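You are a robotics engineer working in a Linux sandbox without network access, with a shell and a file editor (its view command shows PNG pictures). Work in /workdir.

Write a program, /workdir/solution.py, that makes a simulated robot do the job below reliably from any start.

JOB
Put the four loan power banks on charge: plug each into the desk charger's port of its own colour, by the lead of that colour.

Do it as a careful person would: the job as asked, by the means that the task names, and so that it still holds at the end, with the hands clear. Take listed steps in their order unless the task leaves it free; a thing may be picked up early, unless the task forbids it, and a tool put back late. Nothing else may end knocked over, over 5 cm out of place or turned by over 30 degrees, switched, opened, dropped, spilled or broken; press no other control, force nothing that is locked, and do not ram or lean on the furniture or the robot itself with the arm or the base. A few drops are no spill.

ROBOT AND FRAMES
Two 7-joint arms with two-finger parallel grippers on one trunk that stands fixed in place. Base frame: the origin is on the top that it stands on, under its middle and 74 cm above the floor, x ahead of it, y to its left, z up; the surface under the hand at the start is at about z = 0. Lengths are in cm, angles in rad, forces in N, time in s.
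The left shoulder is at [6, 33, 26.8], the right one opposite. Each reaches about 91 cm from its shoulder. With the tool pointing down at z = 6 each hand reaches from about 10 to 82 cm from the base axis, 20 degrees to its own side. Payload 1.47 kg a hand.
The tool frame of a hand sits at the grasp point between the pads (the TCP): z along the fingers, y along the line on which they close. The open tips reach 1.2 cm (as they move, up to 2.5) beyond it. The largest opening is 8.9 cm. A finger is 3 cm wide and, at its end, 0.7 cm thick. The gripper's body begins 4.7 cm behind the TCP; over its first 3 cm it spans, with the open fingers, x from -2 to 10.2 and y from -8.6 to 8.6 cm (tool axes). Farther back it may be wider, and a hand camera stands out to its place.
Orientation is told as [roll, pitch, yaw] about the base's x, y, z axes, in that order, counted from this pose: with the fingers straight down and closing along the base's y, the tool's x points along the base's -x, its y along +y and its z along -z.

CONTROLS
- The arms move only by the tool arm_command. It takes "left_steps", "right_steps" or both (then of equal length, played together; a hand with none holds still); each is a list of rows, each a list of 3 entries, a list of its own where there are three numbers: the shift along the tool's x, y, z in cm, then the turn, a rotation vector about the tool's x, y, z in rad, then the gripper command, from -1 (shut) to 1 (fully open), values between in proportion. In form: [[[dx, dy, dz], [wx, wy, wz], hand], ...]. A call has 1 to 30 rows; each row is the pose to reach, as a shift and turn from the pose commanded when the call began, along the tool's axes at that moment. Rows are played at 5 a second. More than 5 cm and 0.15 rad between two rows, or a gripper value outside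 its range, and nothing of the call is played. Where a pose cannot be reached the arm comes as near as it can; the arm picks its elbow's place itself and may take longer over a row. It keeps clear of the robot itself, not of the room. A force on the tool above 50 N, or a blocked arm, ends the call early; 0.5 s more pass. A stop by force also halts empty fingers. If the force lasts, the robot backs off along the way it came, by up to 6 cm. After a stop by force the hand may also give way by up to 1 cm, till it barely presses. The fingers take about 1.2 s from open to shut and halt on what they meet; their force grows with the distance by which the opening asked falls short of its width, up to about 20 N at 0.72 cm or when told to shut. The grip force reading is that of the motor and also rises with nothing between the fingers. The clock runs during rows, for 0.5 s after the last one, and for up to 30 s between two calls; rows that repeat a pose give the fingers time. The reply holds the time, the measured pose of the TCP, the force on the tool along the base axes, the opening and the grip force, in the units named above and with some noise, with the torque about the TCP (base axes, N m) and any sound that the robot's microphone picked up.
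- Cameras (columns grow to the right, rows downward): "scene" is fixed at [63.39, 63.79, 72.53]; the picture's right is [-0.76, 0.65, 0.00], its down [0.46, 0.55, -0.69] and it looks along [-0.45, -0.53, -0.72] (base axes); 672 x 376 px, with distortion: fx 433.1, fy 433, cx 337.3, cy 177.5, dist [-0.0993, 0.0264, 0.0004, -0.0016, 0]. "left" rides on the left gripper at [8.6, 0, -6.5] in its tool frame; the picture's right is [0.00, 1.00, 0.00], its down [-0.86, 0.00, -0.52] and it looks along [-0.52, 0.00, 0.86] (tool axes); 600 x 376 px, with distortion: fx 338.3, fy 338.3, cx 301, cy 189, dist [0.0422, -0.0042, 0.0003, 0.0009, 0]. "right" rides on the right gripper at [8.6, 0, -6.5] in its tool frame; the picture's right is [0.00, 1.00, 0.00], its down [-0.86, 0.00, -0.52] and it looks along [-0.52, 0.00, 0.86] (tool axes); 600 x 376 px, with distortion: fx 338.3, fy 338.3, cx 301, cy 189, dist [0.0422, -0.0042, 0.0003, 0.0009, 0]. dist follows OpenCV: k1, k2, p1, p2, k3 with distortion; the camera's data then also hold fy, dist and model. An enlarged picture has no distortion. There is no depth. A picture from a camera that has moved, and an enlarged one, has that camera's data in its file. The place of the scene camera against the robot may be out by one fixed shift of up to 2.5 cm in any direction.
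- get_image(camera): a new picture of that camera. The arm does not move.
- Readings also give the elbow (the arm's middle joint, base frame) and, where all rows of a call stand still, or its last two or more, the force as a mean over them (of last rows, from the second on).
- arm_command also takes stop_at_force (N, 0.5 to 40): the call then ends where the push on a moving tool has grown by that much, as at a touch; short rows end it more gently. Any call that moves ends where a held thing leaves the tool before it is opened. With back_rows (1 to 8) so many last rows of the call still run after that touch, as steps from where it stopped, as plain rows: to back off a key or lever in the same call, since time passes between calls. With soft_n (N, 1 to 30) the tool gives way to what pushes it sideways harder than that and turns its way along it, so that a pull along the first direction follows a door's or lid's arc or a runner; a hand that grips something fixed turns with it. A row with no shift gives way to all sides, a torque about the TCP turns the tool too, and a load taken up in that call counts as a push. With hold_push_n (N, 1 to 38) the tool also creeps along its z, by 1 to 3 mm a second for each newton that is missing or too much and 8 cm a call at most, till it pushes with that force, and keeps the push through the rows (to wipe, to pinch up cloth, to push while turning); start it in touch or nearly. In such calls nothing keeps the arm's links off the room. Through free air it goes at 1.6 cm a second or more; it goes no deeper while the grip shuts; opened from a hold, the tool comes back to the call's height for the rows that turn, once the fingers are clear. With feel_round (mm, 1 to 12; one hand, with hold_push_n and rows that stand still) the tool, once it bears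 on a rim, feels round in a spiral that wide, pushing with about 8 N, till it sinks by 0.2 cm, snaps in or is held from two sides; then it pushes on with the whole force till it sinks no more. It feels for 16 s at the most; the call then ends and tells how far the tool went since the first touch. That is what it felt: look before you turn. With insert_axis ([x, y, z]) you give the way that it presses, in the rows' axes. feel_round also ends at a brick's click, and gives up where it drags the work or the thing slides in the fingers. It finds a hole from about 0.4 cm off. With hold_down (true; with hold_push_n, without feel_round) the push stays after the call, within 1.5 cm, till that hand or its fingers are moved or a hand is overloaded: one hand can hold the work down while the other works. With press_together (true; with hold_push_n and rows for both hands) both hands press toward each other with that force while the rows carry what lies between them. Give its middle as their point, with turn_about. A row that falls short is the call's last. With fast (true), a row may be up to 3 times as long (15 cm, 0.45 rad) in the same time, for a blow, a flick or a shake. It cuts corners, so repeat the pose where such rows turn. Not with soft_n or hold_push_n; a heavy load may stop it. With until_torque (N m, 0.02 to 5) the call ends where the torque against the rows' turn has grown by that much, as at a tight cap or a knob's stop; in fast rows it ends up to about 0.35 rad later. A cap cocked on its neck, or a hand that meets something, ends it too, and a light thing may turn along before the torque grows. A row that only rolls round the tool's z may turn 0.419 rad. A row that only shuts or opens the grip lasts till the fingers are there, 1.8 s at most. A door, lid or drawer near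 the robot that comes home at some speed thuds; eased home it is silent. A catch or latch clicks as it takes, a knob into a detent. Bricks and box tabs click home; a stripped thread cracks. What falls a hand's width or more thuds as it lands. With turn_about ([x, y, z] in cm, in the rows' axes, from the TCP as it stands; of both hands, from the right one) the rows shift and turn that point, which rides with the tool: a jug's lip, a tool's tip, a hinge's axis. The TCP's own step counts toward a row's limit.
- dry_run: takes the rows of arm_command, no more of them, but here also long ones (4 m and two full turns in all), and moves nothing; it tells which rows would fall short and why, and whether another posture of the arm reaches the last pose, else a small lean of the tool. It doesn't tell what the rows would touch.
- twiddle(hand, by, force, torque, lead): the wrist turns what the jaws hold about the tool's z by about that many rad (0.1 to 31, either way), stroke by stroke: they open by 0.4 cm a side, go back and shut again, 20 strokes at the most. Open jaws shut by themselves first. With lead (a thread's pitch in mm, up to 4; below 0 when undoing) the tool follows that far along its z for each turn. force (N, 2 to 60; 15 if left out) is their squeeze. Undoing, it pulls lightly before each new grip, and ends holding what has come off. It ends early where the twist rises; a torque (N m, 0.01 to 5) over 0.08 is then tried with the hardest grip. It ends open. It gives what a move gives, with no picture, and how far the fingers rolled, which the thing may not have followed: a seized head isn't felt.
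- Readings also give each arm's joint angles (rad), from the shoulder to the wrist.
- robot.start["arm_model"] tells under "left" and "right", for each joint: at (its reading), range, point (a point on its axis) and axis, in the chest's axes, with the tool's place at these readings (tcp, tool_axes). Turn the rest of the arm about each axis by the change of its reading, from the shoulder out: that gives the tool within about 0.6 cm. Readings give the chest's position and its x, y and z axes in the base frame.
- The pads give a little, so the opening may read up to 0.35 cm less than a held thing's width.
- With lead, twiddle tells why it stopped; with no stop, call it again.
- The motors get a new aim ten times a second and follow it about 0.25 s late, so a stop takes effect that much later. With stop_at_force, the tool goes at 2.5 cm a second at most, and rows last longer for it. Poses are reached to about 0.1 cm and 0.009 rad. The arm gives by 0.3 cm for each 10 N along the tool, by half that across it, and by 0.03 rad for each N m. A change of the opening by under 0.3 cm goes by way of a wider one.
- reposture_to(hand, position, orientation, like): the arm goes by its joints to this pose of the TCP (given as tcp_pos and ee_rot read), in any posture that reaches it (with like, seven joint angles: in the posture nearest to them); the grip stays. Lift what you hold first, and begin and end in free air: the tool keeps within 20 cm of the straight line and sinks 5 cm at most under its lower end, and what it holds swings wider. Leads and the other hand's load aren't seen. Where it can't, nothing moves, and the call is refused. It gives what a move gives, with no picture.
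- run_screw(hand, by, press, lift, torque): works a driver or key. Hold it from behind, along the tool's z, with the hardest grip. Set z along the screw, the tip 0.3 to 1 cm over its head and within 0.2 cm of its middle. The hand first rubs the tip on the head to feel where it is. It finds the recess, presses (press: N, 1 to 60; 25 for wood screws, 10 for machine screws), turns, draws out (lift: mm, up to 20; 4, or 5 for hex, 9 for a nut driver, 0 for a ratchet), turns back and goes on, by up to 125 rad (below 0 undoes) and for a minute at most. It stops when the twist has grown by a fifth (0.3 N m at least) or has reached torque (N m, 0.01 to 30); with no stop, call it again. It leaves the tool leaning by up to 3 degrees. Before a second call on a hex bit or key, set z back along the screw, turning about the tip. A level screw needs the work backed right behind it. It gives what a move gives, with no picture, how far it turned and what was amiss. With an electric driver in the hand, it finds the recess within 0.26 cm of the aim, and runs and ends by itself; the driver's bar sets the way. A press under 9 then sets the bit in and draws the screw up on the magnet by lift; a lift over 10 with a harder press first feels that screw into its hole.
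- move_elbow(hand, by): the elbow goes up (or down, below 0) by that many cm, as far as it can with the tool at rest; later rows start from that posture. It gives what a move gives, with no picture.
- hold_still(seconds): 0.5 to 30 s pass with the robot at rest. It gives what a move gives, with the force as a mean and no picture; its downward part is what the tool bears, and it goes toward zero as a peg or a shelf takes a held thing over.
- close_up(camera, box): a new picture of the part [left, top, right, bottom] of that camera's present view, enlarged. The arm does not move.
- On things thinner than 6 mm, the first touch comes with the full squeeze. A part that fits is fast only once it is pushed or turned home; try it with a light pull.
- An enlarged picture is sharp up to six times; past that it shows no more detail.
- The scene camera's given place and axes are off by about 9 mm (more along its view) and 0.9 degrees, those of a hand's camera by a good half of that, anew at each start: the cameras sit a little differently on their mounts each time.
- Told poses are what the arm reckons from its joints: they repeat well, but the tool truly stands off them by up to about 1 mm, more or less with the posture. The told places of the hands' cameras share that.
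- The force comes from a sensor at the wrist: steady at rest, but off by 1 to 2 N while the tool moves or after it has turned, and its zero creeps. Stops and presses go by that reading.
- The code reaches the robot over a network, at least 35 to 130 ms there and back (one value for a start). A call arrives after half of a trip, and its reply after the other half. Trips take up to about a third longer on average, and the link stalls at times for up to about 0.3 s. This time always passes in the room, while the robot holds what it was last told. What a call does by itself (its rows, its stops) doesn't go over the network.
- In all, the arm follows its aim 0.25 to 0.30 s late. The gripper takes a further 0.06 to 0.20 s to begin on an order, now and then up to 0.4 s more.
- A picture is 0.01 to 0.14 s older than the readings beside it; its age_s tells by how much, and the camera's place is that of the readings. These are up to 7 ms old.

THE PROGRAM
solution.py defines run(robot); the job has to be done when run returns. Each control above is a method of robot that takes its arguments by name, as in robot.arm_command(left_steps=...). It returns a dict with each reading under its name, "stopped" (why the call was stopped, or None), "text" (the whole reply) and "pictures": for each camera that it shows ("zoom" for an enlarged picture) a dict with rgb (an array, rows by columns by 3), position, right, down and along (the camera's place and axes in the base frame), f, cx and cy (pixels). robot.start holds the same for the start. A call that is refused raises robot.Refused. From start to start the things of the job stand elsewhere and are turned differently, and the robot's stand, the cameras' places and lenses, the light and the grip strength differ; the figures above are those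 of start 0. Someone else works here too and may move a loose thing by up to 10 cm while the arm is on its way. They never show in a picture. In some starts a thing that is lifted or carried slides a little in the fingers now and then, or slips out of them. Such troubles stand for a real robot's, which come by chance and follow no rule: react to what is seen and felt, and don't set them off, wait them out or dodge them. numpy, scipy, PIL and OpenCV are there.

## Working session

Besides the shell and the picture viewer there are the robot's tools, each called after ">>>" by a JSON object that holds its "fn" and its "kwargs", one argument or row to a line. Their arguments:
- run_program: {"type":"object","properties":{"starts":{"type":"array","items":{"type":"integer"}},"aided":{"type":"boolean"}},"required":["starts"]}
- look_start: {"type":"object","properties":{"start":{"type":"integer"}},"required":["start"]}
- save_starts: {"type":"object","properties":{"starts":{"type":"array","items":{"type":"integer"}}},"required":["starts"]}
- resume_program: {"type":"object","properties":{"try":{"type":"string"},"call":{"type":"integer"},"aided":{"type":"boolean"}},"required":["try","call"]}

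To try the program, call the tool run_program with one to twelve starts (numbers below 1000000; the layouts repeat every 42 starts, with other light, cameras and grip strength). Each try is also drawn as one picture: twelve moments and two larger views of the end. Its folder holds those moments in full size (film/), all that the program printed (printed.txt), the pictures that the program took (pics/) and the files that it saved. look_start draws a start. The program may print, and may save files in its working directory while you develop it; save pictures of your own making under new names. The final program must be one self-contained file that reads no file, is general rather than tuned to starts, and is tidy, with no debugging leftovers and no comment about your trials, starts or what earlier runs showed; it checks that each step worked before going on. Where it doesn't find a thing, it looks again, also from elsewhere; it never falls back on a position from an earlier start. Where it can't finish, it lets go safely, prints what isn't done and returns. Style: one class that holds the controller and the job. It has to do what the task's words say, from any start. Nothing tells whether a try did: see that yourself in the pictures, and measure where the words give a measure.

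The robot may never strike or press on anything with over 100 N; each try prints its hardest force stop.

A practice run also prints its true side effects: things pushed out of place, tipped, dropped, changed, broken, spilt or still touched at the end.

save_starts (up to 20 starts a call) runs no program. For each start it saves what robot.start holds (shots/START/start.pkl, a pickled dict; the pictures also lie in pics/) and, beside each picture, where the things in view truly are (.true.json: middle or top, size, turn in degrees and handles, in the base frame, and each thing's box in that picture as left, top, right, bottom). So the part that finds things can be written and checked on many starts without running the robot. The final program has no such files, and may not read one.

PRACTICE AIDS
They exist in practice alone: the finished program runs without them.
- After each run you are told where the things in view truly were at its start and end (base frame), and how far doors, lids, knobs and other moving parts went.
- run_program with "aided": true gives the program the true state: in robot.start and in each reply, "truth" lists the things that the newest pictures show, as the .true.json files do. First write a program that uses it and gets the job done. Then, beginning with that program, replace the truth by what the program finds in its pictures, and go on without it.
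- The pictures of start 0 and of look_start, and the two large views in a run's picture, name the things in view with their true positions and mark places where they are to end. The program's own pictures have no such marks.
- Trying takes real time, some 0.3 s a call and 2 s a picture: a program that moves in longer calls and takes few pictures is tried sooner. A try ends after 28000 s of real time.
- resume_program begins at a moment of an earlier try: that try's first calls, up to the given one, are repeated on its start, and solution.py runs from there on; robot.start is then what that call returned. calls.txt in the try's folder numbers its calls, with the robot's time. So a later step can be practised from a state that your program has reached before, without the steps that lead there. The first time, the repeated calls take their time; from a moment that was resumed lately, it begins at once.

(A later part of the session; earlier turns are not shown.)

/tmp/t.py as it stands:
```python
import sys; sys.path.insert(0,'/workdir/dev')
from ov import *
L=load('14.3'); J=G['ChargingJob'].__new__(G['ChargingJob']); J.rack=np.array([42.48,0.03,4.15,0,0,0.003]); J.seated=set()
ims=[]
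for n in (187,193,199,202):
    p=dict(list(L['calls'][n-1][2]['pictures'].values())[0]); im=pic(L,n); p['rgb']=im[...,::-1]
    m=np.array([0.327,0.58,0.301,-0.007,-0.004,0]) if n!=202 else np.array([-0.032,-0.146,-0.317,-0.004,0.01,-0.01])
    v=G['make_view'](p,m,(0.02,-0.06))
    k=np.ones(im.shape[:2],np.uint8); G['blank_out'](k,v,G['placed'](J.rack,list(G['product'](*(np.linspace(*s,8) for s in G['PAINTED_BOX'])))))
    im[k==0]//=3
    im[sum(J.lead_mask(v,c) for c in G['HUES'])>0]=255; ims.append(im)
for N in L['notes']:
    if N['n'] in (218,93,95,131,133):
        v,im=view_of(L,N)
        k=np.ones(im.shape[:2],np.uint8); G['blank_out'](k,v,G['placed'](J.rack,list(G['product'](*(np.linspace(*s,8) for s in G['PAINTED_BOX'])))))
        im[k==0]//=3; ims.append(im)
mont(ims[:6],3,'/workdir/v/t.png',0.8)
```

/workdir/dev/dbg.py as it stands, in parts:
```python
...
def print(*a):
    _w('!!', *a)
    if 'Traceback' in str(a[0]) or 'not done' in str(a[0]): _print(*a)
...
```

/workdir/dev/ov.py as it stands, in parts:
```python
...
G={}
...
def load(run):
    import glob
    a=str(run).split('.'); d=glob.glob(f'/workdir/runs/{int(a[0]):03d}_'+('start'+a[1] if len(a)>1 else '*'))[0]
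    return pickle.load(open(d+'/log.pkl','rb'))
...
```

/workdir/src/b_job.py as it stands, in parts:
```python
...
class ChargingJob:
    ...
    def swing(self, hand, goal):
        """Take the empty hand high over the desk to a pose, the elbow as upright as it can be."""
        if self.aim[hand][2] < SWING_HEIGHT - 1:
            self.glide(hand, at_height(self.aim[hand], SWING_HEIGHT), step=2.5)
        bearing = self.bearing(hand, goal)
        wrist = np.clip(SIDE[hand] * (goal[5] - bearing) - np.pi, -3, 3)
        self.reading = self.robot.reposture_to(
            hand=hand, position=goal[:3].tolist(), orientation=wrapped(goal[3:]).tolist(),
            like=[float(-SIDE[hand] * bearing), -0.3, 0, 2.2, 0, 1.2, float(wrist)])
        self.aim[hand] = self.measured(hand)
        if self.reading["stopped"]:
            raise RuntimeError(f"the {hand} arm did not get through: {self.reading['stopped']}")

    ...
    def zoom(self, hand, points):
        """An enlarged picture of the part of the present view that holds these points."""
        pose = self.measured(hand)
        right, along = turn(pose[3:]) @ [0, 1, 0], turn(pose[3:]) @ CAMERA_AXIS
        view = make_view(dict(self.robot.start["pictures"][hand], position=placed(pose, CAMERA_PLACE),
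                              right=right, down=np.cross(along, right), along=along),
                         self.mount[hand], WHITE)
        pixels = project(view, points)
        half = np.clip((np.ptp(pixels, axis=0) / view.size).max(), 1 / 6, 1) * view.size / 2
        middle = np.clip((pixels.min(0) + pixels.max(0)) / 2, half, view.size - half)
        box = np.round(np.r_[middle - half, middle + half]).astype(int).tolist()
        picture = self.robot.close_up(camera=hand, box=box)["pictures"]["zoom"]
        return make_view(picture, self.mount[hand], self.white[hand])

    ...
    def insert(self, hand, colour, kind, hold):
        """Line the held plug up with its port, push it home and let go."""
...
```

```bash
cd /workdir && sed -n 420,800p src/b_job.py
```

```text
        """(cost, pose) to lay a held lead down: near, in the clear and easy to take on from.

        slack is the length of cord between fingers and plug. A cord untwists where it lies straight.
        """
        clutter = cKDTree(np.concatenate([*self.cords.values(), [self.rack[:3]]])[:, :2])
        mate_is_in = (colour, MATE[kind]) in self.seated
        mate = self.expected_place(colour, MATE[kind])
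        options = []
        for x, y in product(np.arange(18, self.rack[0] - 6 - slack, 2.5), np.arange(-36, 37, 3.0)):
            place = np.array([x, start[1] + y, PLUGS[kind].half[2]])
            span = np.linalg.norm(place[:2] - mate[:2])
            if span > LEAD_SPAN - 2 - slack * mate_is_in:
                continue
            if mate_is_in or not self.dragged_to_rack(colour, kind, place + [3, 0, 0]):
                cost = 0.1 * np.linalg.norm(place[:2] - start[:2]) + max(0, 4.5 - clutter.query(place[:2])[0])
                cost += sum(0.5 * max(0, 9 + slack - np.linalg.norm(place[:2] - bad[:2]))
                            for bad in self.bad_places[colour, kind])
                options.append((cost + 0.3 * untwist * max(0, 25 - span), place))
        best = (np.inf, start)
        for cost, place in sorted(options, key=lambda option: option[0]):
            straight = np.arctan2(*(place - mate)[1::-1])
            for swing in np.arange(-2.8, 2.9, 0.4) if cost < best[0] else ():
                pose = grip_pose(place, kind, start[5] + swing)
                total = cost + 0.6 * abs(swing) + self.strain(hand, pose)
                total += 1.8 * untwist * abs(wrapped(pose[5] - straight))
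                for spring in (-0.3, 0.3) if not slack else ():
                    onward = self.direct_grips(colour, kind, place, pose[5] + spring) if total < best[0] else []
                    total += 0.3 * onward[0][0] if onward else np.inf
                if total < best[0]:
                    best = (total, pose)
        return best

    def grip_options(self, colour, plug, plugging):
        """(hand, yaw, shift, direct) for gripping a plug, the best first; direct if it goes in so."""
        for shift in GRIP_SHIFTS[self.misses[colour, plug.kind] // 2:]:
            pose = grip_pose(plug.pose, plug.kind, plug.pose[5], shift)
            if not self.can_straddle(colour, pose, grip_opening(plug, shift)):
                note("no room", shift, self.fits(pose, grip_opening(plug, shift)))  #DBG
                continue
            if plugging and not shift:
                for _, hand, yaw in self.direct_grips(colour, plug.kind, plug.pose, plug.pose[5]):
                    yield hand, yaw, shift, True
            relays = []
            for hand, turns in product(SIDE, (-1, 0, 1)):
                pose = grip_pose(plug.pose, plug.kind, wrapped(plug.pose[5]) + 2 * np.pi * turns, shift)
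                if np.isfinite(self.strain(hand, pose)):
                    cost = self.strain(hand, pose) + self.resting_place(hand, colour, plug.kind, pose)[0]
                    relays.append((cost, hand, pose[5]))
            for cost, hand, yaw in sorted(relays):
                if np.isfinite(cost):
                    yield hand, yaw, shift, False

    def cord_grips(self, colour, kind):
        """(hand, pose) for gripping a cord where it lies straight and free, the nearest to a plug first."""
        points, near = self.cords[colour], self.expected_place(colour, kind)
        shunned = list(self.bad_places[colour, kind])
        for point in points[np.argsort(np.linalg.norm(points - near, axis=1))]:
            piece = points[np.linalg.norm(points - point, axis=1) < 2, :2]
            if len(piece) < 20 or any(np.linalg.norm(point[:2] - place[:2]) < 1.5 for place in shunned):
                continue
            spreads, axes = np.linalg.eigh(np.cov(piece.T))
            pose = np.r_[piece.mean(0), DESK_GRIP, 0, 0, np.arctan2(axes[1, 1], axes[0, 1])]
            if spreads[0] < 0.04 and spreads[1] > 0.9 and self.can_straddle(colour, pose, CORD_OPENING + 0.6):
                shunned.append(point)
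                ways = product(SIDE, pose + np.outer(range(-2, 3), [0, 0, 0, 0, 0, np.pi]))
                way = min(ways, key=lambda way: self.strain(*way) + self.radius(*way) / 50 - self.wrist_room(*way) / 10)
                if np.isfinite(self.strain(*way)):
                    yield way

    def hover(self, hand, way):
        """Bring a hand high over the first of some poses; whether it can go through them from there."""
        try:
            self.travel(hand, at_height(way[0], SWING_HEIGHT), self.opening[hand])
        except self.robot.Refused:
            note("unreachable (refused)", hand, way[0])  #DBG
            return False
        self.opening[hand] = 4.0
        return self.reachable(hand, way)

    def approach(self, colour, plug, plugging):
        """Bring a hand over a plug for the best grip in reach: (hand, shift, direct), or None."""
        for hand, yaw, shift, direct in self.grip_options(colour, plug, plugging):
            way = [grip_pose(plug.pose, plug.kind, yaw, shift)]
            if direct:
                port = self.port(colour, plug.kind)
                way += self.carrying_route(hand, way[0], hand_pose_at(port, plug.kind, usual_hold(plug.kind), 0))
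            if self.hover(hand, way):
                note("grip", colour, plug.kind, hand, yaw, shift, direct)  #DBG
                return hand, shift, direct
            note("unreachable", hand, yaw)  #DBG
        return None

    def next_lead(self, colours):
        """The lead whose way to its ports passes over the fewest plugs of the others."""
        def cost(colour):
            span = [self.port(colour, kind)[1] for kind in PLUGS]
            span += [place[1] for key, place in self.last_seen.items() if key[0] == colour]
            covered = [key for key, place in self.last_seen.items()
                       if key[0] != colour and key not in self.seated
                       and min(span) - 4 < place[1] < max(span) + 4]
            return len(covered), np.ptp(span)
        return min(colours, key=cost)

    # ------------------------------------------------------------ handling plugs

    def close_on(self, hand, key, pose, opening, least):
        """Lower the open fingers to a pose and shut them on something of the least thickness given."""
        self.opening[hand] = opening
        self.glide(hand, at_height(pose, HOVER_HEIGHT - 1), at_height(pose, pose[2] + 1.6), step=2.5)
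        self.move(hand, pose, step=0.25, force=4)
        self.held = hand, *key
        thickness = self.set_grip(hand, 0)
        note("picked", hand, self.measured(hand) - pose, thickness)  #DBG
        if thickness < least:
            self.let_go(hand)
            raise RuntimeError(f"the grip missed: the fingers shut to {thickness:.2f} cm")

    def pick(self, hand, colour, plug, shift=0.0):
        """Grip the plug under the hand by its sides; gives the hold that is to be expected."""
        yaw = self.aim[hand][5]
        pose = grip_pose(plug.pose, plug.kind, yaw + wrapped(plug.pose[5] - yaw), shift)
        least = CORD_WIDTH / 2 if shift == GRIP_SHIFTS[-1] else 2 * CORD_WIDTH
        self.close_on(hand, (colour, plug.kind), pose, grip_opening(plug, shift), least)
        return np.r_[within(self.measured(hand), plug.pose[:3]) * [1, 0, 1], plug.pose[4]]

    def grips_across(self, hand, width):
        """Whether the fingers hold something of this width; their pads give a little."""
        return -0.25 < self.reading[f"{hand}_opening"] - width < 0.1

    def tug(self, colour, kind):
        """Pull a plug that is hidden, or that the fingers cannot get at, into the open by its cord."""
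        near = self.expected_place(colour, kind)
        self.bad_places[colour, kind].append(near)
        for _ in self.overviews(near):
            for hand, pose in self.cord_grips(colour, kind):
                if self.hover(hand, [pose]):
                    note("tug", colour, kind, hand, pose, near)  #DBG
                    self.bad_places[colour, kind].append(pose)
                    self.close_on(hand, (colour, kind), pose, CORD_OPENING + 0.4, CORD_WIDTH / 2)
                    self.lay_down(hand, colour, kind, np.clip(np.linalg.norm(pose[:2] - near[:2]), 3, 8))
                    return
        raise RuntimeError("no part of the lead can be gripped")

    def let_go(self, hand):
        """Open a little and draw the fingers out along themselves."""
        self.set_grip(hand, self.reading[f"{hand}_opening"] + 0.8)
        self.held = None
        pose = self.aim[hand]
        clear = np.r_[placed(pose, [-0.2, 0, 2.5]), pose[3:]]
        self.move(hand, clear, at_height(clear, SWING_HEIGHT), step=2)

    def lifted(self, pose):
        """Waypoints that raise a held plug and take it away from the rack."""
        up = at_height(pose, max(CARRY_HEIGHT, pose[2]))
        return up, up - np.r_[turn(self.rack[3:])[:, 0], 0, 0, 0] * max(0, within(self.rack, up[:3])[0] + 6)

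    def lay_down(self, hand, colour, kind, slack=0.0, untwist=False):
        """Lay the held lead down in a free place; a plug that is held on edge is tipped over."""
        cost, pose = self.resting_place(hand, colour, kind, self.aim[hand], slack, untwist)
        up, back = self.lifted(self.aim[hand])
        above = at_height(pose, CARRY_HEIGHT) if np.isfinite(cost) else back
        self.glide(hand, up, step=2)
        # A cord that comes taut ends the way early, before it pulls a plug out.
        self.move(hand, *self.route(hand, back, above), step=2, force=6)
        roll = 0.0
        if self.grips_across(hand, 2 * PLUGS[kind].half[2]):
            self.tipping_way *= -1
            roll = 0.75 * self.tipping_way
        low = np.r_[self.aim[hand][:2], 0.9 + 1.3 * abs(np.sin(roll)), roll, 0, self.aim[hand][5]]
        self.last_seen[colour, kind] = low[:3].copy()
        low[:3] = placed(low, [0, 0, FINGER_REACH])
        note("lay down", cost, pose, roll, slack, untwist, self.aim[hand] - above)  #DBG
        self.glide(hand, at_height(low, low[2] + 0.6), step=2)
        self.move(hand, at_height(low, low[2] - 0.85), step=0.2, force=3)
        self.let_go(hand)

    def carrying_route(self, hand, start, goal):
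        """Waypoints that take a held plug low over the desk, round the hanging cords, to a pose."""
        up, back = self.lifted(start)
        (x, first, _), (_, last, _) = within(self.rack, [back[:3], goal[:3]])
        via = []
        if abs(last - first) > 22:
            via = placed(self.rack, [(min(x, -16), 0.7 * first + 0.3 * last, 0), (-14, last, 0)])[:, :2]
        return [up, *self.route(hand, back, at_height(goal, CARRY_HEIGHT), via), goal]

    def measure_hold(self, hand, colour, kind, expected, felt):
        """See how the plug sits in the fingers: its place (hand frame) and pitch."""
        if not self.grips_across(hand, 2 * PLUGS[kind].half[1]):
            raise RuntimeError("the plug has slipped from the grip")
        pose = self.measured(hand)
        view = self.zoom(hand, plug_corners(held_pose(pose, expected), kind, 0.6))
        hold = fit_hold(view, pose, colour, kind, expected, felt)
        note("hold", colour, kind, hold, None if hold is None else hold - expected, view=view, plug=(held_pose(pose, expected if hold is None else hold), kind), data=(pose, expected, felt))  #DBG
        if hold is None:
            raise RuntimeError("the plug cannot be made out in the fingers")
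        overhang = hold[0] + PLUGS[kind].half[0] - FINGER_HALF_WIDTH
        if abs(hold[3]) > 0.35 or hold[2] < -FINGER_REACH - 0.2 or not 0.1 + 1.8 * max(0, -hold[3]) < overhang < 1.6:
            raise RuntimeError("the plug sits badly in the fingers")
        return hold

    def depth_in(self, hand, port, kind, hold):
        shape = PLUGS[kind]
        tip = placed(held_pose(self.measured(hand), hold), [shape.half[0] + shape.shell, 0, 0])
        return within(port, tip)[0]

    def insert(self, hand, colour, kind, hold):
        """Line the held plug up with its port, push it home and let go."""
        port, felt = self.port(colour, kind, hand), False
        self.glide(hand, *self.carrying_route(hand, self.aim[hand], hand_pose_at(port, kind, hold, -STANDOFF)),
                   step=2.5)
        for probe in PROBES:
            hold = self.measure_hold(hand, colour, kind, hold, felt)
            self.glide(hand, hand_pose_at(port, kind, hold, -0.95), step=1)
            view = self.zoom(hand, placed(port, CORNERS * [0, 1.2, 0.8]))
            seen = find_port(view, port, kind, 0.3)
            note("port", colour, kind, None if seen is None else seen - port, view=view, port=(port if seen is None else seen, kind))  #DBG
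            port = port if seen is None else seen
            ready = hand_pose_at(port, kind, hold, -0.35, *probe)
            self.glide(hand, ready, step=1)
            if self.press_home(hand, port, kind, hold):
                note("seated", colour, kind, hand, probe, within(seated_pose(port, kind), held_pose(self.measured(hand), hold)[:3]))  #DBG
                self.let_go(hand)
                return
            # Where the tip met the face tells how far the plug really juts out.
            depth = self.depth_in(hand, port, kind, hold)
            felt = abs(depth) < 0.7
            self.glide(hand, ready, step=0.4)
            self.glide(hand, hand_pose_at(port, kind, hold, -STANDOFF), step=1)
            if felt:
                hold = hold - np.r_[turn([0, hold[3], 0]) @ [depth, 0, 0], 0]
        raise RuntimeError("the plug does not go into its port")

    def press_home(self, hand, port, kind, hold):
        """Push the held plug toward its port; True if it snapped in."""
        inward = np.r_[turn(port[3:])[:, 0], 0, 0, 0]
        self.heard = self.heard.replace("snap", "")
        for force in (18, 26):
            left = max(0, PLUGS[kind].shell - self.depth_in(hand, port, kind, hold))
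            self.move(hand, self.aim[hand] + (left + ARM_GIVE * force) * inward, step=0.15, force=force)
            note("press", force, self.depth_in(hand, port, kind, hold), self.heard, self.reading[f"{hand}_force"])  #DBG
            depth = self.depth_in(hand, port, kind, hold)
            if depth > PLUGS[kind].shell - 0.03 if "snap" in self.heard else depth < 0.25:
                break
        return "snap" in self.heard

    def reseat(self, colour, kind, gap):
        """Grip a plug that has worked loose in its port and push it home again."""
        hand = self.nearer_hand(self.port(colour, kind))
        port, hold = self.port(colour, kind, hand), usual_hold(kind)
        plug = SimpleNamespace(kind=kind, pose=seated_pose(port, kind, gap))
        self.travel(hand, at_height(grip_pose(plug.pose, kind, port[5]), HOVER_HEIGHT), 3.0)
        self.pick(hand, colour, plug)
        if self.press_home(hand, port, kind, hold):
            self.let_go(hand)
        else:
            self.glide(hand, hand_pose_at(port, kind, hold, -STANDOFF), step=0.3)
            self.insert(hand, colour, kind, hold)

    def recover(self):
        """After a failed step, lay down what the fingers may still hold."""
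        if not self.held:
            return
        hand, colour, kind = self.held
        self.last_seen[colour, kind] = self.aim[hand][:3] * [1, 1, 0]
        try:
            if self.reading[f"{hand}_opening"] > CORD_WIDTH / 2:
                self.lay_down(hand, colour, kind, untwist=True)
        except RuntimeError as reason:
            print(f"laying the plug down: {reason}")
        if self.held:
            self.let_go(hand)

    def attempt(self, colour):
        """One go at a lead: a plug into its port, or to where the next go has it easier."""
        for kind in PLUGS:
            if (colour, kind) in self.loose:
                self.reseat(colour, kind, self.loose.pop((colour, kind)))
                self.seated.add((colour, kind))
                return
        key = next(key for key in self.missing() if key[0] == colour)
        plugs = self.search(colour, self.expected_place(*key))
        if not plugs:
            return self.tug(*key)
        # The plug that would be dragged the farther goes in first. If that would still
        # drag its mate up to the rack, the mate is laid out in the open beforehand.
        plug, *mates = sorted(plugs, key=lambda plug: -self.drag_length(colour, plug.kind, plug.pose[:3]))
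        staging = bool(mates) and self.dragged_to_rack(colour, mates[0].kind, mates[0].pose[:3])
        plug = mates[0] if staging else plug
        key = colour, plug.kind
        grip = self.approach(colour, plug, not staging and not on_edge(plug))
        if not grip:
            self.misses[key] = 0
            return self.tug(*key)
        hand, shift, direct = grip
        self.misses[key] += 1
        plug = self.inspect(hand, colour, plug)
        hold = self.pick(hand, colour, plug, shift)
        self.misses[key] = 0
        rolled = shift != GRIP_SHIFTS[-1] and not self.grips_across(hand, 2 * PLUGS[plug.kind].half[1])
        if rolled:
            self.bad_places[key].append(plug.pose)
        if rolled or not direct:
            return self.lay_down(hand, *key, untwist=rolled)
        self.insert(hand, *key, hold)
        self.seated.add(key)

    def connect(self, colour):
        """Plug in both ends of a lead, or leave it for the next round if that keeps failing."""
        failures = 0
        for _ in range(ATTEMPTS):
            if failures == PATIENCE or all((colour, kind) in self.seated for kind in PLUGS):
                return
            try:
                if "pop" in self.heard:
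                    self.check_ports()
                self.attempt(colour)
            except (RuntimeError, self.robot.Refused) as reason:
                print(f"{colour} lead: {reason}")
                failures += 1
                self.recover()

    # ------------------------------------------------------------ the job

    def missing(self):
        return [key for key in product(HUES, PLUGS) if key not in self.seated]

    def check_ports(self):
        """Look whether each plug that was pushed in still sits flush in its port."""
        self.heard = ""
        for hand in SIDE:
            self.travel(hand, np.r_[placed(self.rack, [0, 13 * SIDE[hand], 29]), 0, 0.4, self.rack[5]], 0.4)
            for key in [key for key in self.seated if self.ports[key] * SIDE[hand] > 0]:
                port = self.port(*key, hand)
                view = self.zoom(hand, plug_corners(seated_pose(port, key[1]), key[1], 0.8))
                gap = bare_shell(view, port, *key)
                note("check", *key, gap, view=view, plug=(seated_pose(port, key[1]), key[1]))  #DBG
                if gap > 0.17:
                    print(f"{key[1]} {key[0]} plug: it has come loose")
                    self.seated.remove(key)
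                    if np.isfinite(gap):
                        self.loose[key] = gap

    def work(self):
        self.survey()
        for _ in range(ROUNDS):
            colours = {colour for colour, _ in self.missing()}
            while colours:
                colour = self.next_lead(sorted(colours))
                colours.remove(colour)
                self.connect(colour)
            self.check_ports()
            if not self.missing():
                return

    def run(self):
        for step in (self.work, partial(self.park, "left"), partial(self.park, "right")):
            try:
                step()
            except (RuntimeError, self.robot.Refused) as reason:
                print(f"stopped: {reason}")
        for colour, kind in self.missing():
            print(f"not done: the {kind} {colour} plug is not in its port")
        if not self.missing():
            print("all four power banks are on charge")


def run(robot):
    ChargingJob(robot).run()
```

```bash
cd /workdir && cat dev/x2.py; cat dev/build.sh; cat dev/ed.py; ls dev; grep -n "def slide_out" -A60 src_016/b_job.py
```

```text
def tweak(job):
    def work():
        P=np.array([30,0,12.,-0.785,0,0])
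        hold=usual_hold('wide')[:3]+[0.5,0,0]
        Bp=np.r_[placed(P,-hold),P[3:]]
        Aang=np.array([-0.785,0,-np.pi])
        Ap=np.r_[P[:3]-turn(Aang)@[2.1,0,-1.82],Aang]
        job.park('left')
        job.travel('right',np.array([32,-3,16,0,0,-np.pi]),0.9)
        job.glide('right',Ap)
        job.opening['left']=2.6
        far=np.r_[placed(Bp,[-3,0,8]),Bp[3:]]
        job.swing('left',far)
        job.glide('left',far)
        for off in ([-3,0,4],[-1.5,0,2],[-1,0,1],[-0.6,0,0],[-0.3,0,0],[0,0,0]):
            g=np.r_[placed(Bp,off),Bp[3:]]
            ok=job.move('left',g,step=1,force=5)
            _print(off,ok,within(Bp,job.measured('left')[:3]),job.measured('right')-Ap,job.reading['left_force'],job.reading['stopped'],'' if ok else job.reading['text'][:400])
        job.look('left'); job.look('right')
        job.robot.get_image(camera='scene')
        _print(job.reading['left_joint angles'],job.reading['right_joint angles'])
        job.move('left',far)
    job.work=work
#!/bin/bash
cd /workdir
if [ "$1" = final ]; then cat src/a_vision.py src/b_job.py | grep -v '#DBG' > solution.py
else cat src/a_vision.py src/b_job.py dev/dbg.py $1 > solution.py; fi
python3 -c "import ast;ast.parse(open('solution.py').read())"
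class F:
    def __init__(s,p): s.p='/workdir/src/'+p; s.s=open(s.p).read()
    def sub(s,a,b,new):
        i=s.s.index(a); j=s.s.index(b,i) if b else len(s.s); s.s=s.s[:i]+new+s.s[j:]; s.save()
    def rep(s,a,b,n=1):
        assert s.s.count(a)==n,(a,s.s.count(a)); s.s=s.s.replace(a,b); s.save()
    def save(s): open(s.p,'w').write(s.s)
A=F('a_vision.py'); B=F('b_job.py')
base.py
build.sh
cl.py
dbg.py
ed.py
fit1.py
fit2.py
fit3.py
geo.py
lm.py
mont.py
nt.sh
ov.py
ovs.py
p0.npy
pv.py
summ.py
t.py
t2.py
t3.py
th.py
top.py
tv.py
vis.py
x1.py
x2.py
478:    def slide_out(self, plug):
479-        """Draw a plug away from the rack with the fingertips on its top."""
480-        x, y, _ = within(self.rack, plug.pose[:3])
481-        yaw = self.rack[5] + (0 if x < 0.5 else -np.sign(y) * np.pi / 2)
482-        top = np.r_[plug.pose[:2], 2 * plug.pose[2] + FINGER_REACH, 0, 0, yaw]
483-        for ahead, aside in product(np.arange(1.2, -2, -0.2), (0, -0.8, 0.8, -1.5, 1.5)):
484-            pose = np.r_[placed(top, [ahead, aside, 0]), top[3:]]
485-            if self.fits(pose, 0.4):
486-                break
487-        else:
488-            raise RuntimeError("the fingers cannot get at the plug")
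489-        hand, pose = min(product(SIDE, pose + np.outer([0, 1, -1], [0, 0, 0, 0, 0, np.pi])),
490-                         key=lambda way: self.strain(*way) + self.radius(*way) / 100)
491-        self.travel(hand, at_height(pose, HOVER_HEIGHT), 0.4)
492-        self.glide(hand, at_height(pose, pose[2] + 0.6), step=0.5, force=5)
493-        if self.move(hand, at_height(pose, pose[2] - 0.45), step=0.1, force=2):
494-            raise RuntimeError("the fingertips did not meet the plug")
495-        # The plug follows for less than half of the stroke.
496-        end = np.r_[pose[:3] - turn([0, 0, yaw]) @ [max(1.5, 3 + 1.6 * ahead), 0, 0], pose[3:]]
497-        self.play(hand, list(np.linspace(self.aim[hand], at_height(end, self.aim[hand][2]), 14)), hold_push_n=3)
498-
499-    def pick(self, hand, colour, plug, shift=0.0):
500-        """Grip the plug under the hand by its sides; gives the hold that is to be expected."""
501-        width, yaw = grip_width(plug, shift), self.aim[hand][5]
502-        pose = grip_pose(plug.pose, plug.kind, yaw + wrapped(plug.pose[5] - yaw), shift)
503-        self.opening[hand] = width + GRIP_PLAY
504-        self.glide(hand, at_height(pose, HOVER_HEIGHT - 1), at_height(pose, pose[2] + 1.6), step=2.5)
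505-        self.move(hand, pose, step=0.25, force=4)
506-        self.held = hand, colour, plug.kind
507-        opening = self.set_grip(hand, 0)
508-        note("picked", hand, self.measured(hand) - pose, opening)  #DBG
509-        if abs(opening - width) > 0.2:
510-            self.misses[colour, plug.kind] += 1
511-            self.let_go(hand)
512-            raise RuntimeError(f"the fingers shut to {opening:.2f} cm instead of {width:.1f}")
513-        self.misses[colour, plug.kind] = 0
514-        return np.r_[within(self.measured(hand), plug.pose[:3]) * [1, 0, 1], plug.pose[4]]
515-
516-    def let_go(self, hand):
517-        """Open a little and draw the fingers out along themselves."""
518-        self.set_grip(hand, self.reading[f"{hand}_opening"] + 0.8)
519-        self.held = None
520-        pose = self.aim[hand]
521-        clear = np.r_[placed(pose, [-0.2, 0, 2.5]), pose[3:]]
522-        self.glide(hand, clear, at_height(clear, SWING_HEIGHT), step=2)
523-
524-    def lifted(self, pose):
525-        """Waypoints that raise a held plug and take it away from the rack."""
526-        up = at_height(pose, max(CARRY_HEIGHT, pose[2]))
527-        return up, up - np.r_[turn(self.rack[3:])[:, 0], 0, 0, 0] * max(0, within(self.rack, up[:3])[0] + 6)
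528-
529-    def lay_down(self, hand, colour, kind, roll=0.0):
530-        """Lay the held plug down in a free place; with a roll, one on its edge tips over flat."""
531-        cost, pose = self.resting_place(hand, colour, kind, self.aim[hand])
532-        up, back = self.lifted(self.aim[hand])
533-        above = at_height(pose, CARRY_HEIGHT) if np.isfinite(cost) else back
534-        low = np.r_[above[:2], 0.9 + 1.3 * abs(np.sin(roll)), roll, 0, above[5]]
535-        low[:3] = placed(low, [0, 0, FINGER_REACH])
536-        note("lay down", cost, pose, roll)  #DBG
537-        self.glide(hand, up, *self.route(hand, back, above), at_height(low, low[2] + 0.6), step=2)
538-        self.move(hand, at_height(low, low[2] - 0.85), step=0.2, force=3)
```

```bash
cd /workdir && cat dev/dbg.py; cat dev/nt.sh; cat dev/cl.py; cat dev/t.py; cat dev/t3.py; cat dev/th.py; ls; ls tries 2>/dev/null | tail -20
```

```text
# ---- development wrapper
import pickle as _pk, time as _tm, traceback as _tb
np.set_printoptions(precision=3, suppress=True, linewidth=200)
_L = dict(n=0, t=0, notes=[], calls=[], f=None)
_print = print
def print(*a):
    _w('!!', *a)
    if 'Traceback' in str(a[0]) or 'not done' in str(a[0]): _print(*a)
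def _w(*a):
    if _L['f'] is None: _L['f'] = open('notes.txt', 'w')
    _print(f"[{_L['n']} {_L['t']:.0f}s]", *[round(float(x), 3) if isinstance(x, (float, np.floating)) else x for x in a], file=_L['f'], flush=True)
def note(*a, view=None, **k):
    _w(*a)
    if view is not None:
        _L['notes'].append(dict(n=getattr(view, 'n', None), args=a, origin=view.origin, axes=view.axes, focal=view.focal, centre=view.centre, dist=view.dist, white=view.white, **k))
_mv = make_view
def make_view(picture, mount, white):
    v = _mv(picture, mount, white); v.n = picture.get('n', 0); v.white = white
    return v
class _Rob:
    def __init__(s, r): s._r = r; s.start = r.start; s.Refused = r.Refused
    def __getattr__(s, name):
        def call(**k):
            t = _tm.time(); r = getattr(s._r, name)(**k); _L['n'] += 1; _L['t'] = r.get('time_s', _L['t'])
            pics = {}
            for c, p in r.get('pictures', {}).items():
                p['n'] = _L['n']; pics[c] = dict(p, rgb=cv2.imencode('.jpg', p['rgb'][..., ::-1], [1, 97, cv2.IMWRITE_JPEG_SAMPLING_FACTOR, cv2.IMWRITE_JPEG_SAMPLING_FACTOR_444])[1])
            _L['calls'].append((name, k, dict(r, pictures=pics), _tm.time() - t))
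            if r.get('heard') and r['heard'] != 'snap': _w('HEARD', r['heard'])
            if r.get('stopped') and 'as much as was asked' not in r['stopped']: _w('STOP', r['stopped'])
            return r
        return call
def run(robot):
    t = _tm.time(); c = _tm.process_time()
    try:
        job = ChargingJob(_Rob(robot))
        if 'tweak' in globals(): tweak(job)
        job.run()
        _print('seated', len(job.seated), 'real %.0f cpu %.0f' % (_tm.time() - t, _tm.process_time() - c))
    except Exception:
        print(_tb.format_exc())
    finally:
        _pk.dump(dict(notes=_L['notes'], calls=_L['calls']), open('log.pkl', 'wb'))
#!/bin/bash
# nt.sh run.start [pattern]
r=$(printf %03d ${1%%.*}); s=${1##*.}
grep -E "${2:-!!|grip |seated|slide|lay down|STOP|HEARD|unreach|check .* [0-9inf.]*[1-9f]}" /workdir/runs/${r}_start$s/notes.txt | cut -c1-${3:-150}
import sys; sys.path.insert(0,'/workdir/dev')
from ov import *
L=load(sys.argv[1])
for rg in sys.argv[2:]:
    a,b=map(int,rg.split('-'))
    for n in range(a,b+1):
        name,k,r,t=L['calls'][n-1]
        h='left' if 'left_steps' in k or k.get('camera')=='left' or k.get('hand')=='left' else 'right'
        if name=='arm_command':
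            print(n,h,len(k[h+'_steps']),np.array(k[h+'_steps'][-1][0]),{a:b for a,b in k.items() if 'steps' not in a},r['time_s'],r[h+'_tcp_pos'],r[h+'_ee_rot'],r[h+'_force'],r[h+'_ft_torque'],r[h+'_opening'],r.get('heard',''),(r['stopped'] or '')[:60],'%.1fs'%t)
        else: print(n,name,{a:b for a,b in k.items() if 'steps' not in a},'%.1fs'%t)
    print()
import sys; sys.path.insert(0,'/workdir/dev')
from ov import *
import time
for run in sys.argv[1:]:
  L=load(run)
  Ns=[N for N in L['notes'] if N['args'][0]=='inspect']
  i=0
  while i<len(Ns):
    grp=[Ns[i]]
    if i+1<len(Ns) and Ns[i+1]['plug'][0] is Ns[i]['plug'][0]: grp.append(Ns[i+1])
    i+=len(grp)
    colour=grp[0]['args'][1]; pose,kind=grp[0]['plug']
    sights=[]
    for N in grp:
        v,_=view_of(L,N); sights.append((v,G['distance_field'](G['colour_mask'](v,colour))))
    out=[]
    for roll in (-0.8,0,0.8,1.57):
        p=pose.copy(); p[3]=roll
        x,m=G['fit_outline'](sights,kind,np.array,p,np.array([1,1,0.5,0.15,0.15,1]))
        out.append((round(m,3),round(x[3],2),round(x[2],2),round(x[4],2)))
    print(run,grp[0]['n'],colour,kind,pose[2:5],round(grp[0]['args'][4],3),' | '.join('%.3f r%.2f z%.2f p%.2f'%o for o in sorted(out)))
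import sys; sys.path.insert(0,'/workdir/dev')
from ov import *
import glob
globals().update({k:G[k] for k in 'PLUGS project placed sample tint HUES ROUNDING within'.split()})
def stand_out(view,port,colour,kind):
    shape=PLUGS[kind]; half=shape.half
    out=np.arange(-1.0,shape.shell+0.3,0.01)
    lines=[[(-2*half[0]-x, side*(half[1]-0.22), half[2]-ROUNDING) for side in (-1,1)] for x in out]
    prof=np.clip(sample(tint(view,colour),project(view,placed(port,lines))),0,1).min(1)
    fall=-np.convolve(prof,np.repeat([1,0,-1],[10,1,10])/10,'valid')
    return out[10:-10][fall.argmax()],fall.max(),np.median(prof[:80])
ims=[];nm=[]
for d in sorted(glob.glob('runs/01[67]_*')):
    run=d[5:8]+'.'+d.split('start')[1]; L=load(run); o=[]
    for N in L['notes']:
        if N['args'][0]!='check': continue
        v,im=view_of(L,N); pose,kind=N['plug']; colour=N['args'][1]
        port=np.r_[placed(pose,[PLUGS[kind].half[0],0,0]),pose[3:]]
        tr=[t for t in L['calls'][N['n']-1][2].get('truth',[]) if t['name']==f'{kind} {colour} plug']
        g=stand_out(v,port,colour,kind); t=(41.8 if kind=='wide' else 41.65)-tr[0]['centre'][0] if tr else np.nan
        o.append('%s%s %.2f/%.2f(%.1f)'%(colour[0],kind[0],g[0],t,g[1]))
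        if not abs(g[0]-t)<0.12 or t>0.14: ims.append(overlay(L,N)); nm.append(run+' '+o[-1])
    print(run,' '.join(o))
mont(ims[:16],4,'v/t.png',0.55,nm[:16])
import sys; sys.path.insert(0,'/workdir/dev')
from ov import *
def true_pose(r,colour,kind,near_yaw=0):
    for t in r.get('truth',[]):
        if t['name']==f'{kind} {colour} plug':
            yaw=np.radians(t['yaw']+90); pitch=np.radians(90-t.get('tilt',0))
            if abs(G['wrapped'](yaw-near_yaw))>np.pi/2: yaw=G['wrapped'](yaw+np.pi)
            d=np.array([np.cos(yaw)*np.cos(pitch),np.sin(yaw)*np.cos(pitch),-np.sin(pitch)])
            return np.r_[np.array(t['centre'])-d*G['PLUGS'][kind].shell/2,0,pitch,yaw]
if __name__=='__main__':
  for run in sys.argv[1:]:
    if run[0]=='-': continue
    L=load(run)
    for N in L['notes']:
        if N['args'][0]=='hold':
            r=L['calls'][N['n']-1][2]; _,c,k=N['args'][:3]
            T=true_pose(r,c,k)
            if T is None: print(N['n'],'no truth'); continue
            pose,exp=N['data'][:2]
            th=np.r_[G['within'](pose,T[:3]),T[4]-pose[4]]
            ed=[]; G['note']=lambda *a,**k: ed.extend(a[1:])
            h=G['fit_hold'](view_of(L,N)[0],pose,c,k,*N['data'][1:])
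            print(run,N['n'],c,k,'true',th,'prior err',exp-th,'meas err',None if h is None else h-th,'w %.2f s %.2f'%(np.mean(ed[1]),ed[2]))
dev
pics
runs
shots
solution.py
src
src_016
start0
v
```

View /workdir/start0/pics/000_scene.png

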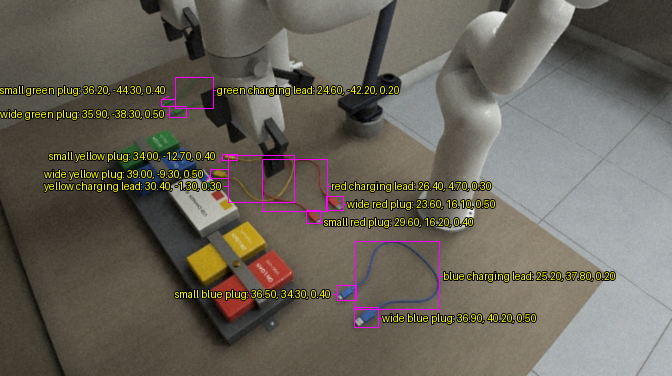

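```bash
cd /workdir && python3 - <<'E'
import sys; sys.path.insert(0,'dev')
from ov import *
L=load('17.16')
for n in list(range(213,223))+list(range(275,284)):
    name,k,r,t=L['calls'][n-1]
    h='left' if 'left_steps' in k or k.get('camera')=='left' or k.get('hand')=='left' else 'right'
    if name in('close_up','get_image'): continue
    txt=r['text']
    i=txt.find('reach')
    print(n,name,h,r.get(h+'_tcp_pos'),r.get(h+'_ee_rot'),r.get(h+'_joint angles'), txt[max(0,i-200):i+300].replace('\n',' ') if i>=0 and name!='reposture_to' else '')
E
grep -h "picked" runs/01[67]_*/notes.txt | awk '{print $NF}' | sort -n | awk '{printf "%.1f\n",$1}' | uniq -c
```

```text
213 reposture_to left [37.18, 17.48, 16.0] [-0.002, 0.002, -0.392] [0.871, -0.347, -0.4, 2.569, -0.168, 0.901, -2.937] 
214 dry_run left None None None every row is in reach
215 dry_run left None None None every row is in reach
216 arm_command left [35.18, 12.79, 14.02] [0.0, 0.0, -0.395] [0.935, -0.272, -0.328, 2.58, -0.119, 0.822, -2.838] 
218 arm_command left [37.18, 17.54, 10.98] [-0.002, 0.0, -0.393] [0.873, -0.23, -0.422, 2.641, -0.141, 0.717, -2.969] 
220 arm_command left [37.14, 17.47, 4.24] [0.0, 0.0, -0.401] [0.902, -0.009, -0.442, 2.688, -0.007, 0.463, -3.077] 
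221 arm_command left [37.16, 17.45, 4.26] [0.0, 0.0, -0.401] [0.902, -0.009, -0.442, 2.688, -0.007, 0.463, -3.077] ft_ft_torque: [-0.01, -0.02, 0.0] left_opening: 2.43 left_finger_force: 0.1 left_joint angles: [0.902, -0.009, -0.442, 2.688, -0.007, 0.463, -3.077] left_elbow: [10.49, 30.91, 56.11] left hand out of reach, approached as far as the arm can: row 2 (row 2: joint 7 at its end (1 is at the shoulder); short by 0.5 cm and 0.0 rad) right_tcp_pos: [30.01, -44.02, 32.0] right_ee_rot: [-0.002, 0.0, -0.697] right_force: [0.3, -0.1, 0.4] right_ft_torque: [0.01, 0.06, 0.01] right_opening: 2.08 right_finger_f
222 arm_command left [37.16, 17.46, 4.26] [0.0, 0.0, -0.401] [0.902, -0.009, -0.442, 2.688, -0.007, 0.463, -3.077] 
275 reposture_to right [27.62, 1.41, 15.97] [0.0, 0.001, 0.951] [1.306, -0.124, -0.291, 2.381, -0.047, 0.883, -3.047] 
276 dry_run right None None None every row is in reach
277 dry_run right None None None every row is in reach
278 arm_command right [23.6, 4.34, 14.02] [0.0, 0.002, 0.949] [1.353, -0.066, -0.222, 2.384, -0.019, 0.824, -2.946] 
280 arm_command right [27.64, 1.32, 10.97] [0.002, 0.002, 0.949] [1.288, -0.024, -0.279, 2.443, -0.009, 0.724, -3.077] 
282 arm_command right [27.63, 1.33, 10.98] [0.0, 0.002, 0.949] [1.288, -0.024, -0.279, 2.442, -0.009, 0.724, -3.075] _torque: [-0.01, -0.01, 0.01] right_opening: 2.37 right_finger_force: 0.0 right_joint angles: [1.288, -0.024, -0.279, 2.442, -0.009, 0.724, -3.075] right_elbow: [8.6, -29.29, 56.19] right hand out of reach, approached as far as the arm can: row 1 (row 1: joint 7 at its end (1 is at the shoulder); short by 1.0 cm and 0.017 rad) right joints allow a turn about the tool's z of: [6.109, 0.0] chest position: [0.01, 0.01, 26.81] chest axes: [[1.0, 0.0, 0.0], [0.0, 1.0, 0.0], [0.0, 0.0, 1.0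]]
283 arm_command right [27.62, 1.33, 16.02] [0.0, 0.0, 0.949] [1.461, -0.136, -0.445, 2.382, -0.075, 0.883, -3.025] 
      7 0.0
      4 0.2
     24 0.3
      9 0.8
      5 0.9
     31 1.2
     71 1.3
      1 1.4
      1 1.5
     86 1.6
      1 1.9
```

```bash
cd /workdir && python3 - <<'E'
import sys,glob; sys.path.insert(0,'dev')
from ov import *
for d in sorted(glob.glob('runs/01[567]_*')):
    run=d[5:8]+'.'+d.split('start')[1]
    try: L=load(run)
    except Exception as e: continue
    last=None
    for n,(name,k,r,t) in enumerate(L['calls'],1):
        if name!='arm_command': continue
        h='left' if 'left_steps' in k else 'right'
        j=r[h+'_joint angles']; p=r[h+'_tcp_pos']
        s=1 if h=='left' else -1
        b=np.arctan2(p[1]-33*s,p[0]-6); w=s*G['wrapped'](r[h+'_ee_rot'][2]-b)
        if k.get('stop_at_force') in (4,18) and abs(j[6])>2.93 or 'out of reach' in r['text']:
            print(run,n,h,k.get('stop_at_force'),p,'wound %.2f'%w,j,'OOR' if 'out of reach' in r['text'] else '')
E
python3 - <<'E'
import pickle
s=pickle.load(open('/workdir/shots/0/start.pkl','rb'))
import numpy as np
np.set_printoptions(precision=3,suppress=True)
for h in ('left','right'):
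    m=s['arm_model'][h]
    for k in m: print(h,k,np.array(m[k]).tolist())
E
```

```text
016.1 227 right 18 [40.35, -33.48, 6.33] wound -0.01 [0.892, -0.183, -0.958, 2.726, -0.309, 0.497, -2.932] 
016.1 269 right 4 [24.07, -0.98, 2.89] wound 0.23 [1.421, 0.096, -0.351, 2.621, 0.082, 0.429, -2.969] 
016.11 79 right 4 [18.08, 22.27, 2.64] wound -0.36 [0.555, 0.901, 0.965, 1.778, -0.897, 0.969, -2.958] 
016.11 238 left 4 [44.9, 47.97, 2.66] wound 0.13 [-0.185, 0.225, -0.175, 2.445, 0.086, 0.478, -3.079] 
016.16 200 right 18 [40.31, -33.49, 6.32] wound -0.01 [0.82, -0.171, -0.88, 2.73, -0.283, 0.494, -2.95] 
016.3 298 left 4 [48.44, 42.66, 2.68] wound 0.26 [0.023, 0.271, -0.236, 2.381, 0.126, 0.497, -2.972] 
016.3 441 right 4 [34.98, -23.19, 2.65] wound -0.01 [-0.195, -0.079, 0.548, 2.834, 0.113, 0.374, 3.049] 
016.7 220 left 4 [42.04, 42.97, 2.56] wound 0.17 [0.045, 0.124, -0.302, 2.597, 0.089, 0.429, -3.037] 
017.0 237 left 4 [35.36, 34.29, 2.66] wound -0.08 [0.607, -0.133, -0.71, 2.873, -0.248, 0.375, -3.046] 
017.16 204 right 18 [40.4, -33.51, 6.45] wound -0.01 [0.845, -0.162, -0.895, 2.707, -0.264, 0.527, -2.958] 
017.16 221 left 4 [37.16, 17.45, 4.26] wound 0.06 [0.902, -0.009, -0.442, 2.688, -0.007, 0.463, -3.077] OOR
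017.16 238 left 4 [37.29, 17.42, 2.61] wound 0.07 [0.265, 0.054, 0.192, 2.686, -0.023, 0.403, -3.051] 
017.16 282 right None [27.63, 1.33, 10.98] wound 0.06 [1.288, -0.024, -0.279, 2.442, -0.009, 0.724, -3.075] OOR
017.16 296 right None [27.58, 1.48, 9.75] wound 0.08 [1.26, 0.003, -0.25, 2.456, 0.007, 0.681, -3.063] OOR
017.22 130 left None [27.81, 27.45, 7.21] wound 2.20 [1.023, -1.122, -0.981, 3.147, -1.264, 1.096, -0.044] OOR
017.22 322 left None [32.36, 22.87, 9.51] wound 2.09 [0.335, -0.653, 0.134, 3.159, -1.578, 0.326, 0.522] OOR
017.22 323 left None [32.49, 22.8, 9.77] wound 2.09 [0.429, -0.658, 0.035, 3.159, -1.576, 0.382, 0.496] OOR
017.22 324 left None [32.58, 22.74, 9.97] wound 2.09 [0.52, -0.667, -0.058, 3.159, -1.58, 0.438, 0.476] OOR
017.22 325 left None [32.68, 22.63, 10.37] wound 2.10 [0.654, -0.696, -0.185, 3.161, -1.567, 0.532, 0.44] OOR
017.22 326 left None [32.83, 22.53, 11.21] wound 2.10 [0.93, -0.803, -0.463, 3.161, -1.578, 0.744, 0.368] OOR
017.22 327 left None [32.84, 22.53, 11.53] wound 2.10 [0.929, -0.824, -0.452, 3.164, -1.55, 0.752, 0.342] OOR
017.29 219 right 4 [39.85, -47.78, 2.6] wound 0.21 [-0.073, 0.11, -0.323, 2.62, 0.08, 0.415, -2.988] 
017.29 429 left 18 [40.4, 23.45, 6.08] wound 0.27 [0.7, 0.068, -0.447, 2.485, 0.103, 0.78, -2.974] 
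017.3 249 left 4 [48.48, 42.67, 2.73] wound 0.21 [0.024, 0.271, -0.237, 2.375, 0.131, 0.504, -3.025] 
017.31 302 left None [18.49, 11.49, 5.73] wound -1.96 [1.611, -0.834, -1.927, 3.063, -2.529, 0.08, 2.295] OOR
017.31 303 left None [18.49, 11.45, 5.7] wound -1.96 [1.614, -0.84, -1.934, 3.063, -2.534, 0.082, 2.295] OOR
017.31 304 left None [18.48, 11.45, 5.7] wound -1.96 [1.614, -0.84, -1.934, 3.063, -2.534, 0.084, 2.295] OOR
017.31 305 left None [18.48, 11.45, 5.7] wound -1.96 [1.614, -0.84, -1.934, 3.063, -2.534, 0.084, 2.295] OOR
017.31 306 left None [18.48, 11.45, 5.7] wound -1.96 [1.614, -0.84, -1.934, 3.063, -2.534, 0.084, 2.295] OOR
017.31 307 left None [18.48, 11.45, 5.7] wound -1.96 [1.614, -0.84, -1.934, 3.063, -2.534, 0.084, 2.295] OOR
017.31 308 left None [18.48, 11.45, 5.7] wound -1.96 [1.614, -0.84, -1.934, 3.063, -2.534, 0.084, 2.295] OOR
017.31 309 left None [18.48, 11.45, 5.7] wound -1.96 [1.614, -0.84, -1.934, 3.063, -2.534, 0.084, 2.295] OOR
017.31 310 left None [18.48, 11.45, 5.7] wound -1.96 [1.614, -0.84, -1.934, 3.063, -2.534, 0.084, 2.295] OOR
017.33 260 right 4 [32.49, -46.72, 2.62] wound -0.04 [0.164, -0.11, -0.689, 2.857, -0.192, 0.375, -3.044] 
017.4 161 right 18 [40.62, -28.46, 6.44] wound 0.13 [0.654, -0.093, -0.536, 2.679, -0.101, 0.541, -2.936] 
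017.4 267 right 4 [24.6, 5.62, 2.88] wound 0.23 [1.173, 0.243, -0.049, 2.403, 0.037, 0.496, -2.939] 
left at [0.67265, -0.34086, -0.2714, 2.15321, -0.09198, 1.31912, -2.70212]
left range [[-3.05433, 3.05433], [-2.02458, 2.05949], [-3.05433, 3.05433], [-0.05236, 3.15905], [-3.05433, 3.05433], [-1.65806, 3.10669], [-3.05433, 3.05433]]
left point [[6.0, 33.0, 0.0], [6.0, 33.0, 0.0], [-1.66, 39.1, 27.62], [2.94, 37.24, 29.31], [35.01, 22.96, 28.24], [35.01, 22.96, 28.24], [41.88, 19.73, 18.54]]
left axis [[0.0, 0.0, -1.0], [0.623, 0.7822, 0.0], [0.2616, -0.2083, -0.9424], [0.4026, 0.911, -0.0897], [-0.8765, 0.4118, 0.2493], [0.4251, 0.9051, -0.0007], [0.0006, 0.0005, 1.0]]
left slides [False, False, False, False, False, False, False]
left tcp [41.87, 19.72, 3.56]
left tool_axes [[-1.0, -0.0005, 0.0006], [-0.0005, 1.0, -0.0005], [-0.0006, -0.0005, -1.0]]
right at [1.08315, -0.41678, -0.41172, 2.12668, -0.16546, 1.40272, -2.4103]
right range [[-3.05433, 3.05433], [-2.02458, 2.05949], [-3.05433, 3.05433], [-0.05236, 3.15905], [-3.05433, 3.05433], [-1.65806, 3.10669], [-3.05433, 3.05433]]
right point [[6.0, -33.0, 0.0], [6.0, -33.0, 0.0], [0.44, -43.48, 26.8], [4.36, -40.58, 28.74], [31.3, -18.12, 30.55], [31.3, -18.12, 30.55], [36.96, -13.05, 20.84]]
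right axis [[0.0, 0.0, 1.0], [-0.8834, 0.4686, 0.0], [-0.1897, -0.3576, 0.9144], [-0.6382, 0.7527, 0.162], [0.7339, 0.6583, -0.1674], [-0.6678, 0.7444, -0.0004], [0.0002, -0.0003, -1.0]]
right slides [False, False, False, False, False, False, False]
right tcp [36.96, -13.06, 5.86]
right tool_axes [[-1.0, 0.0, -0.0002], [0.0, 1.0, -0.0003], [0.0002, -0.0003, -1.0]]
```

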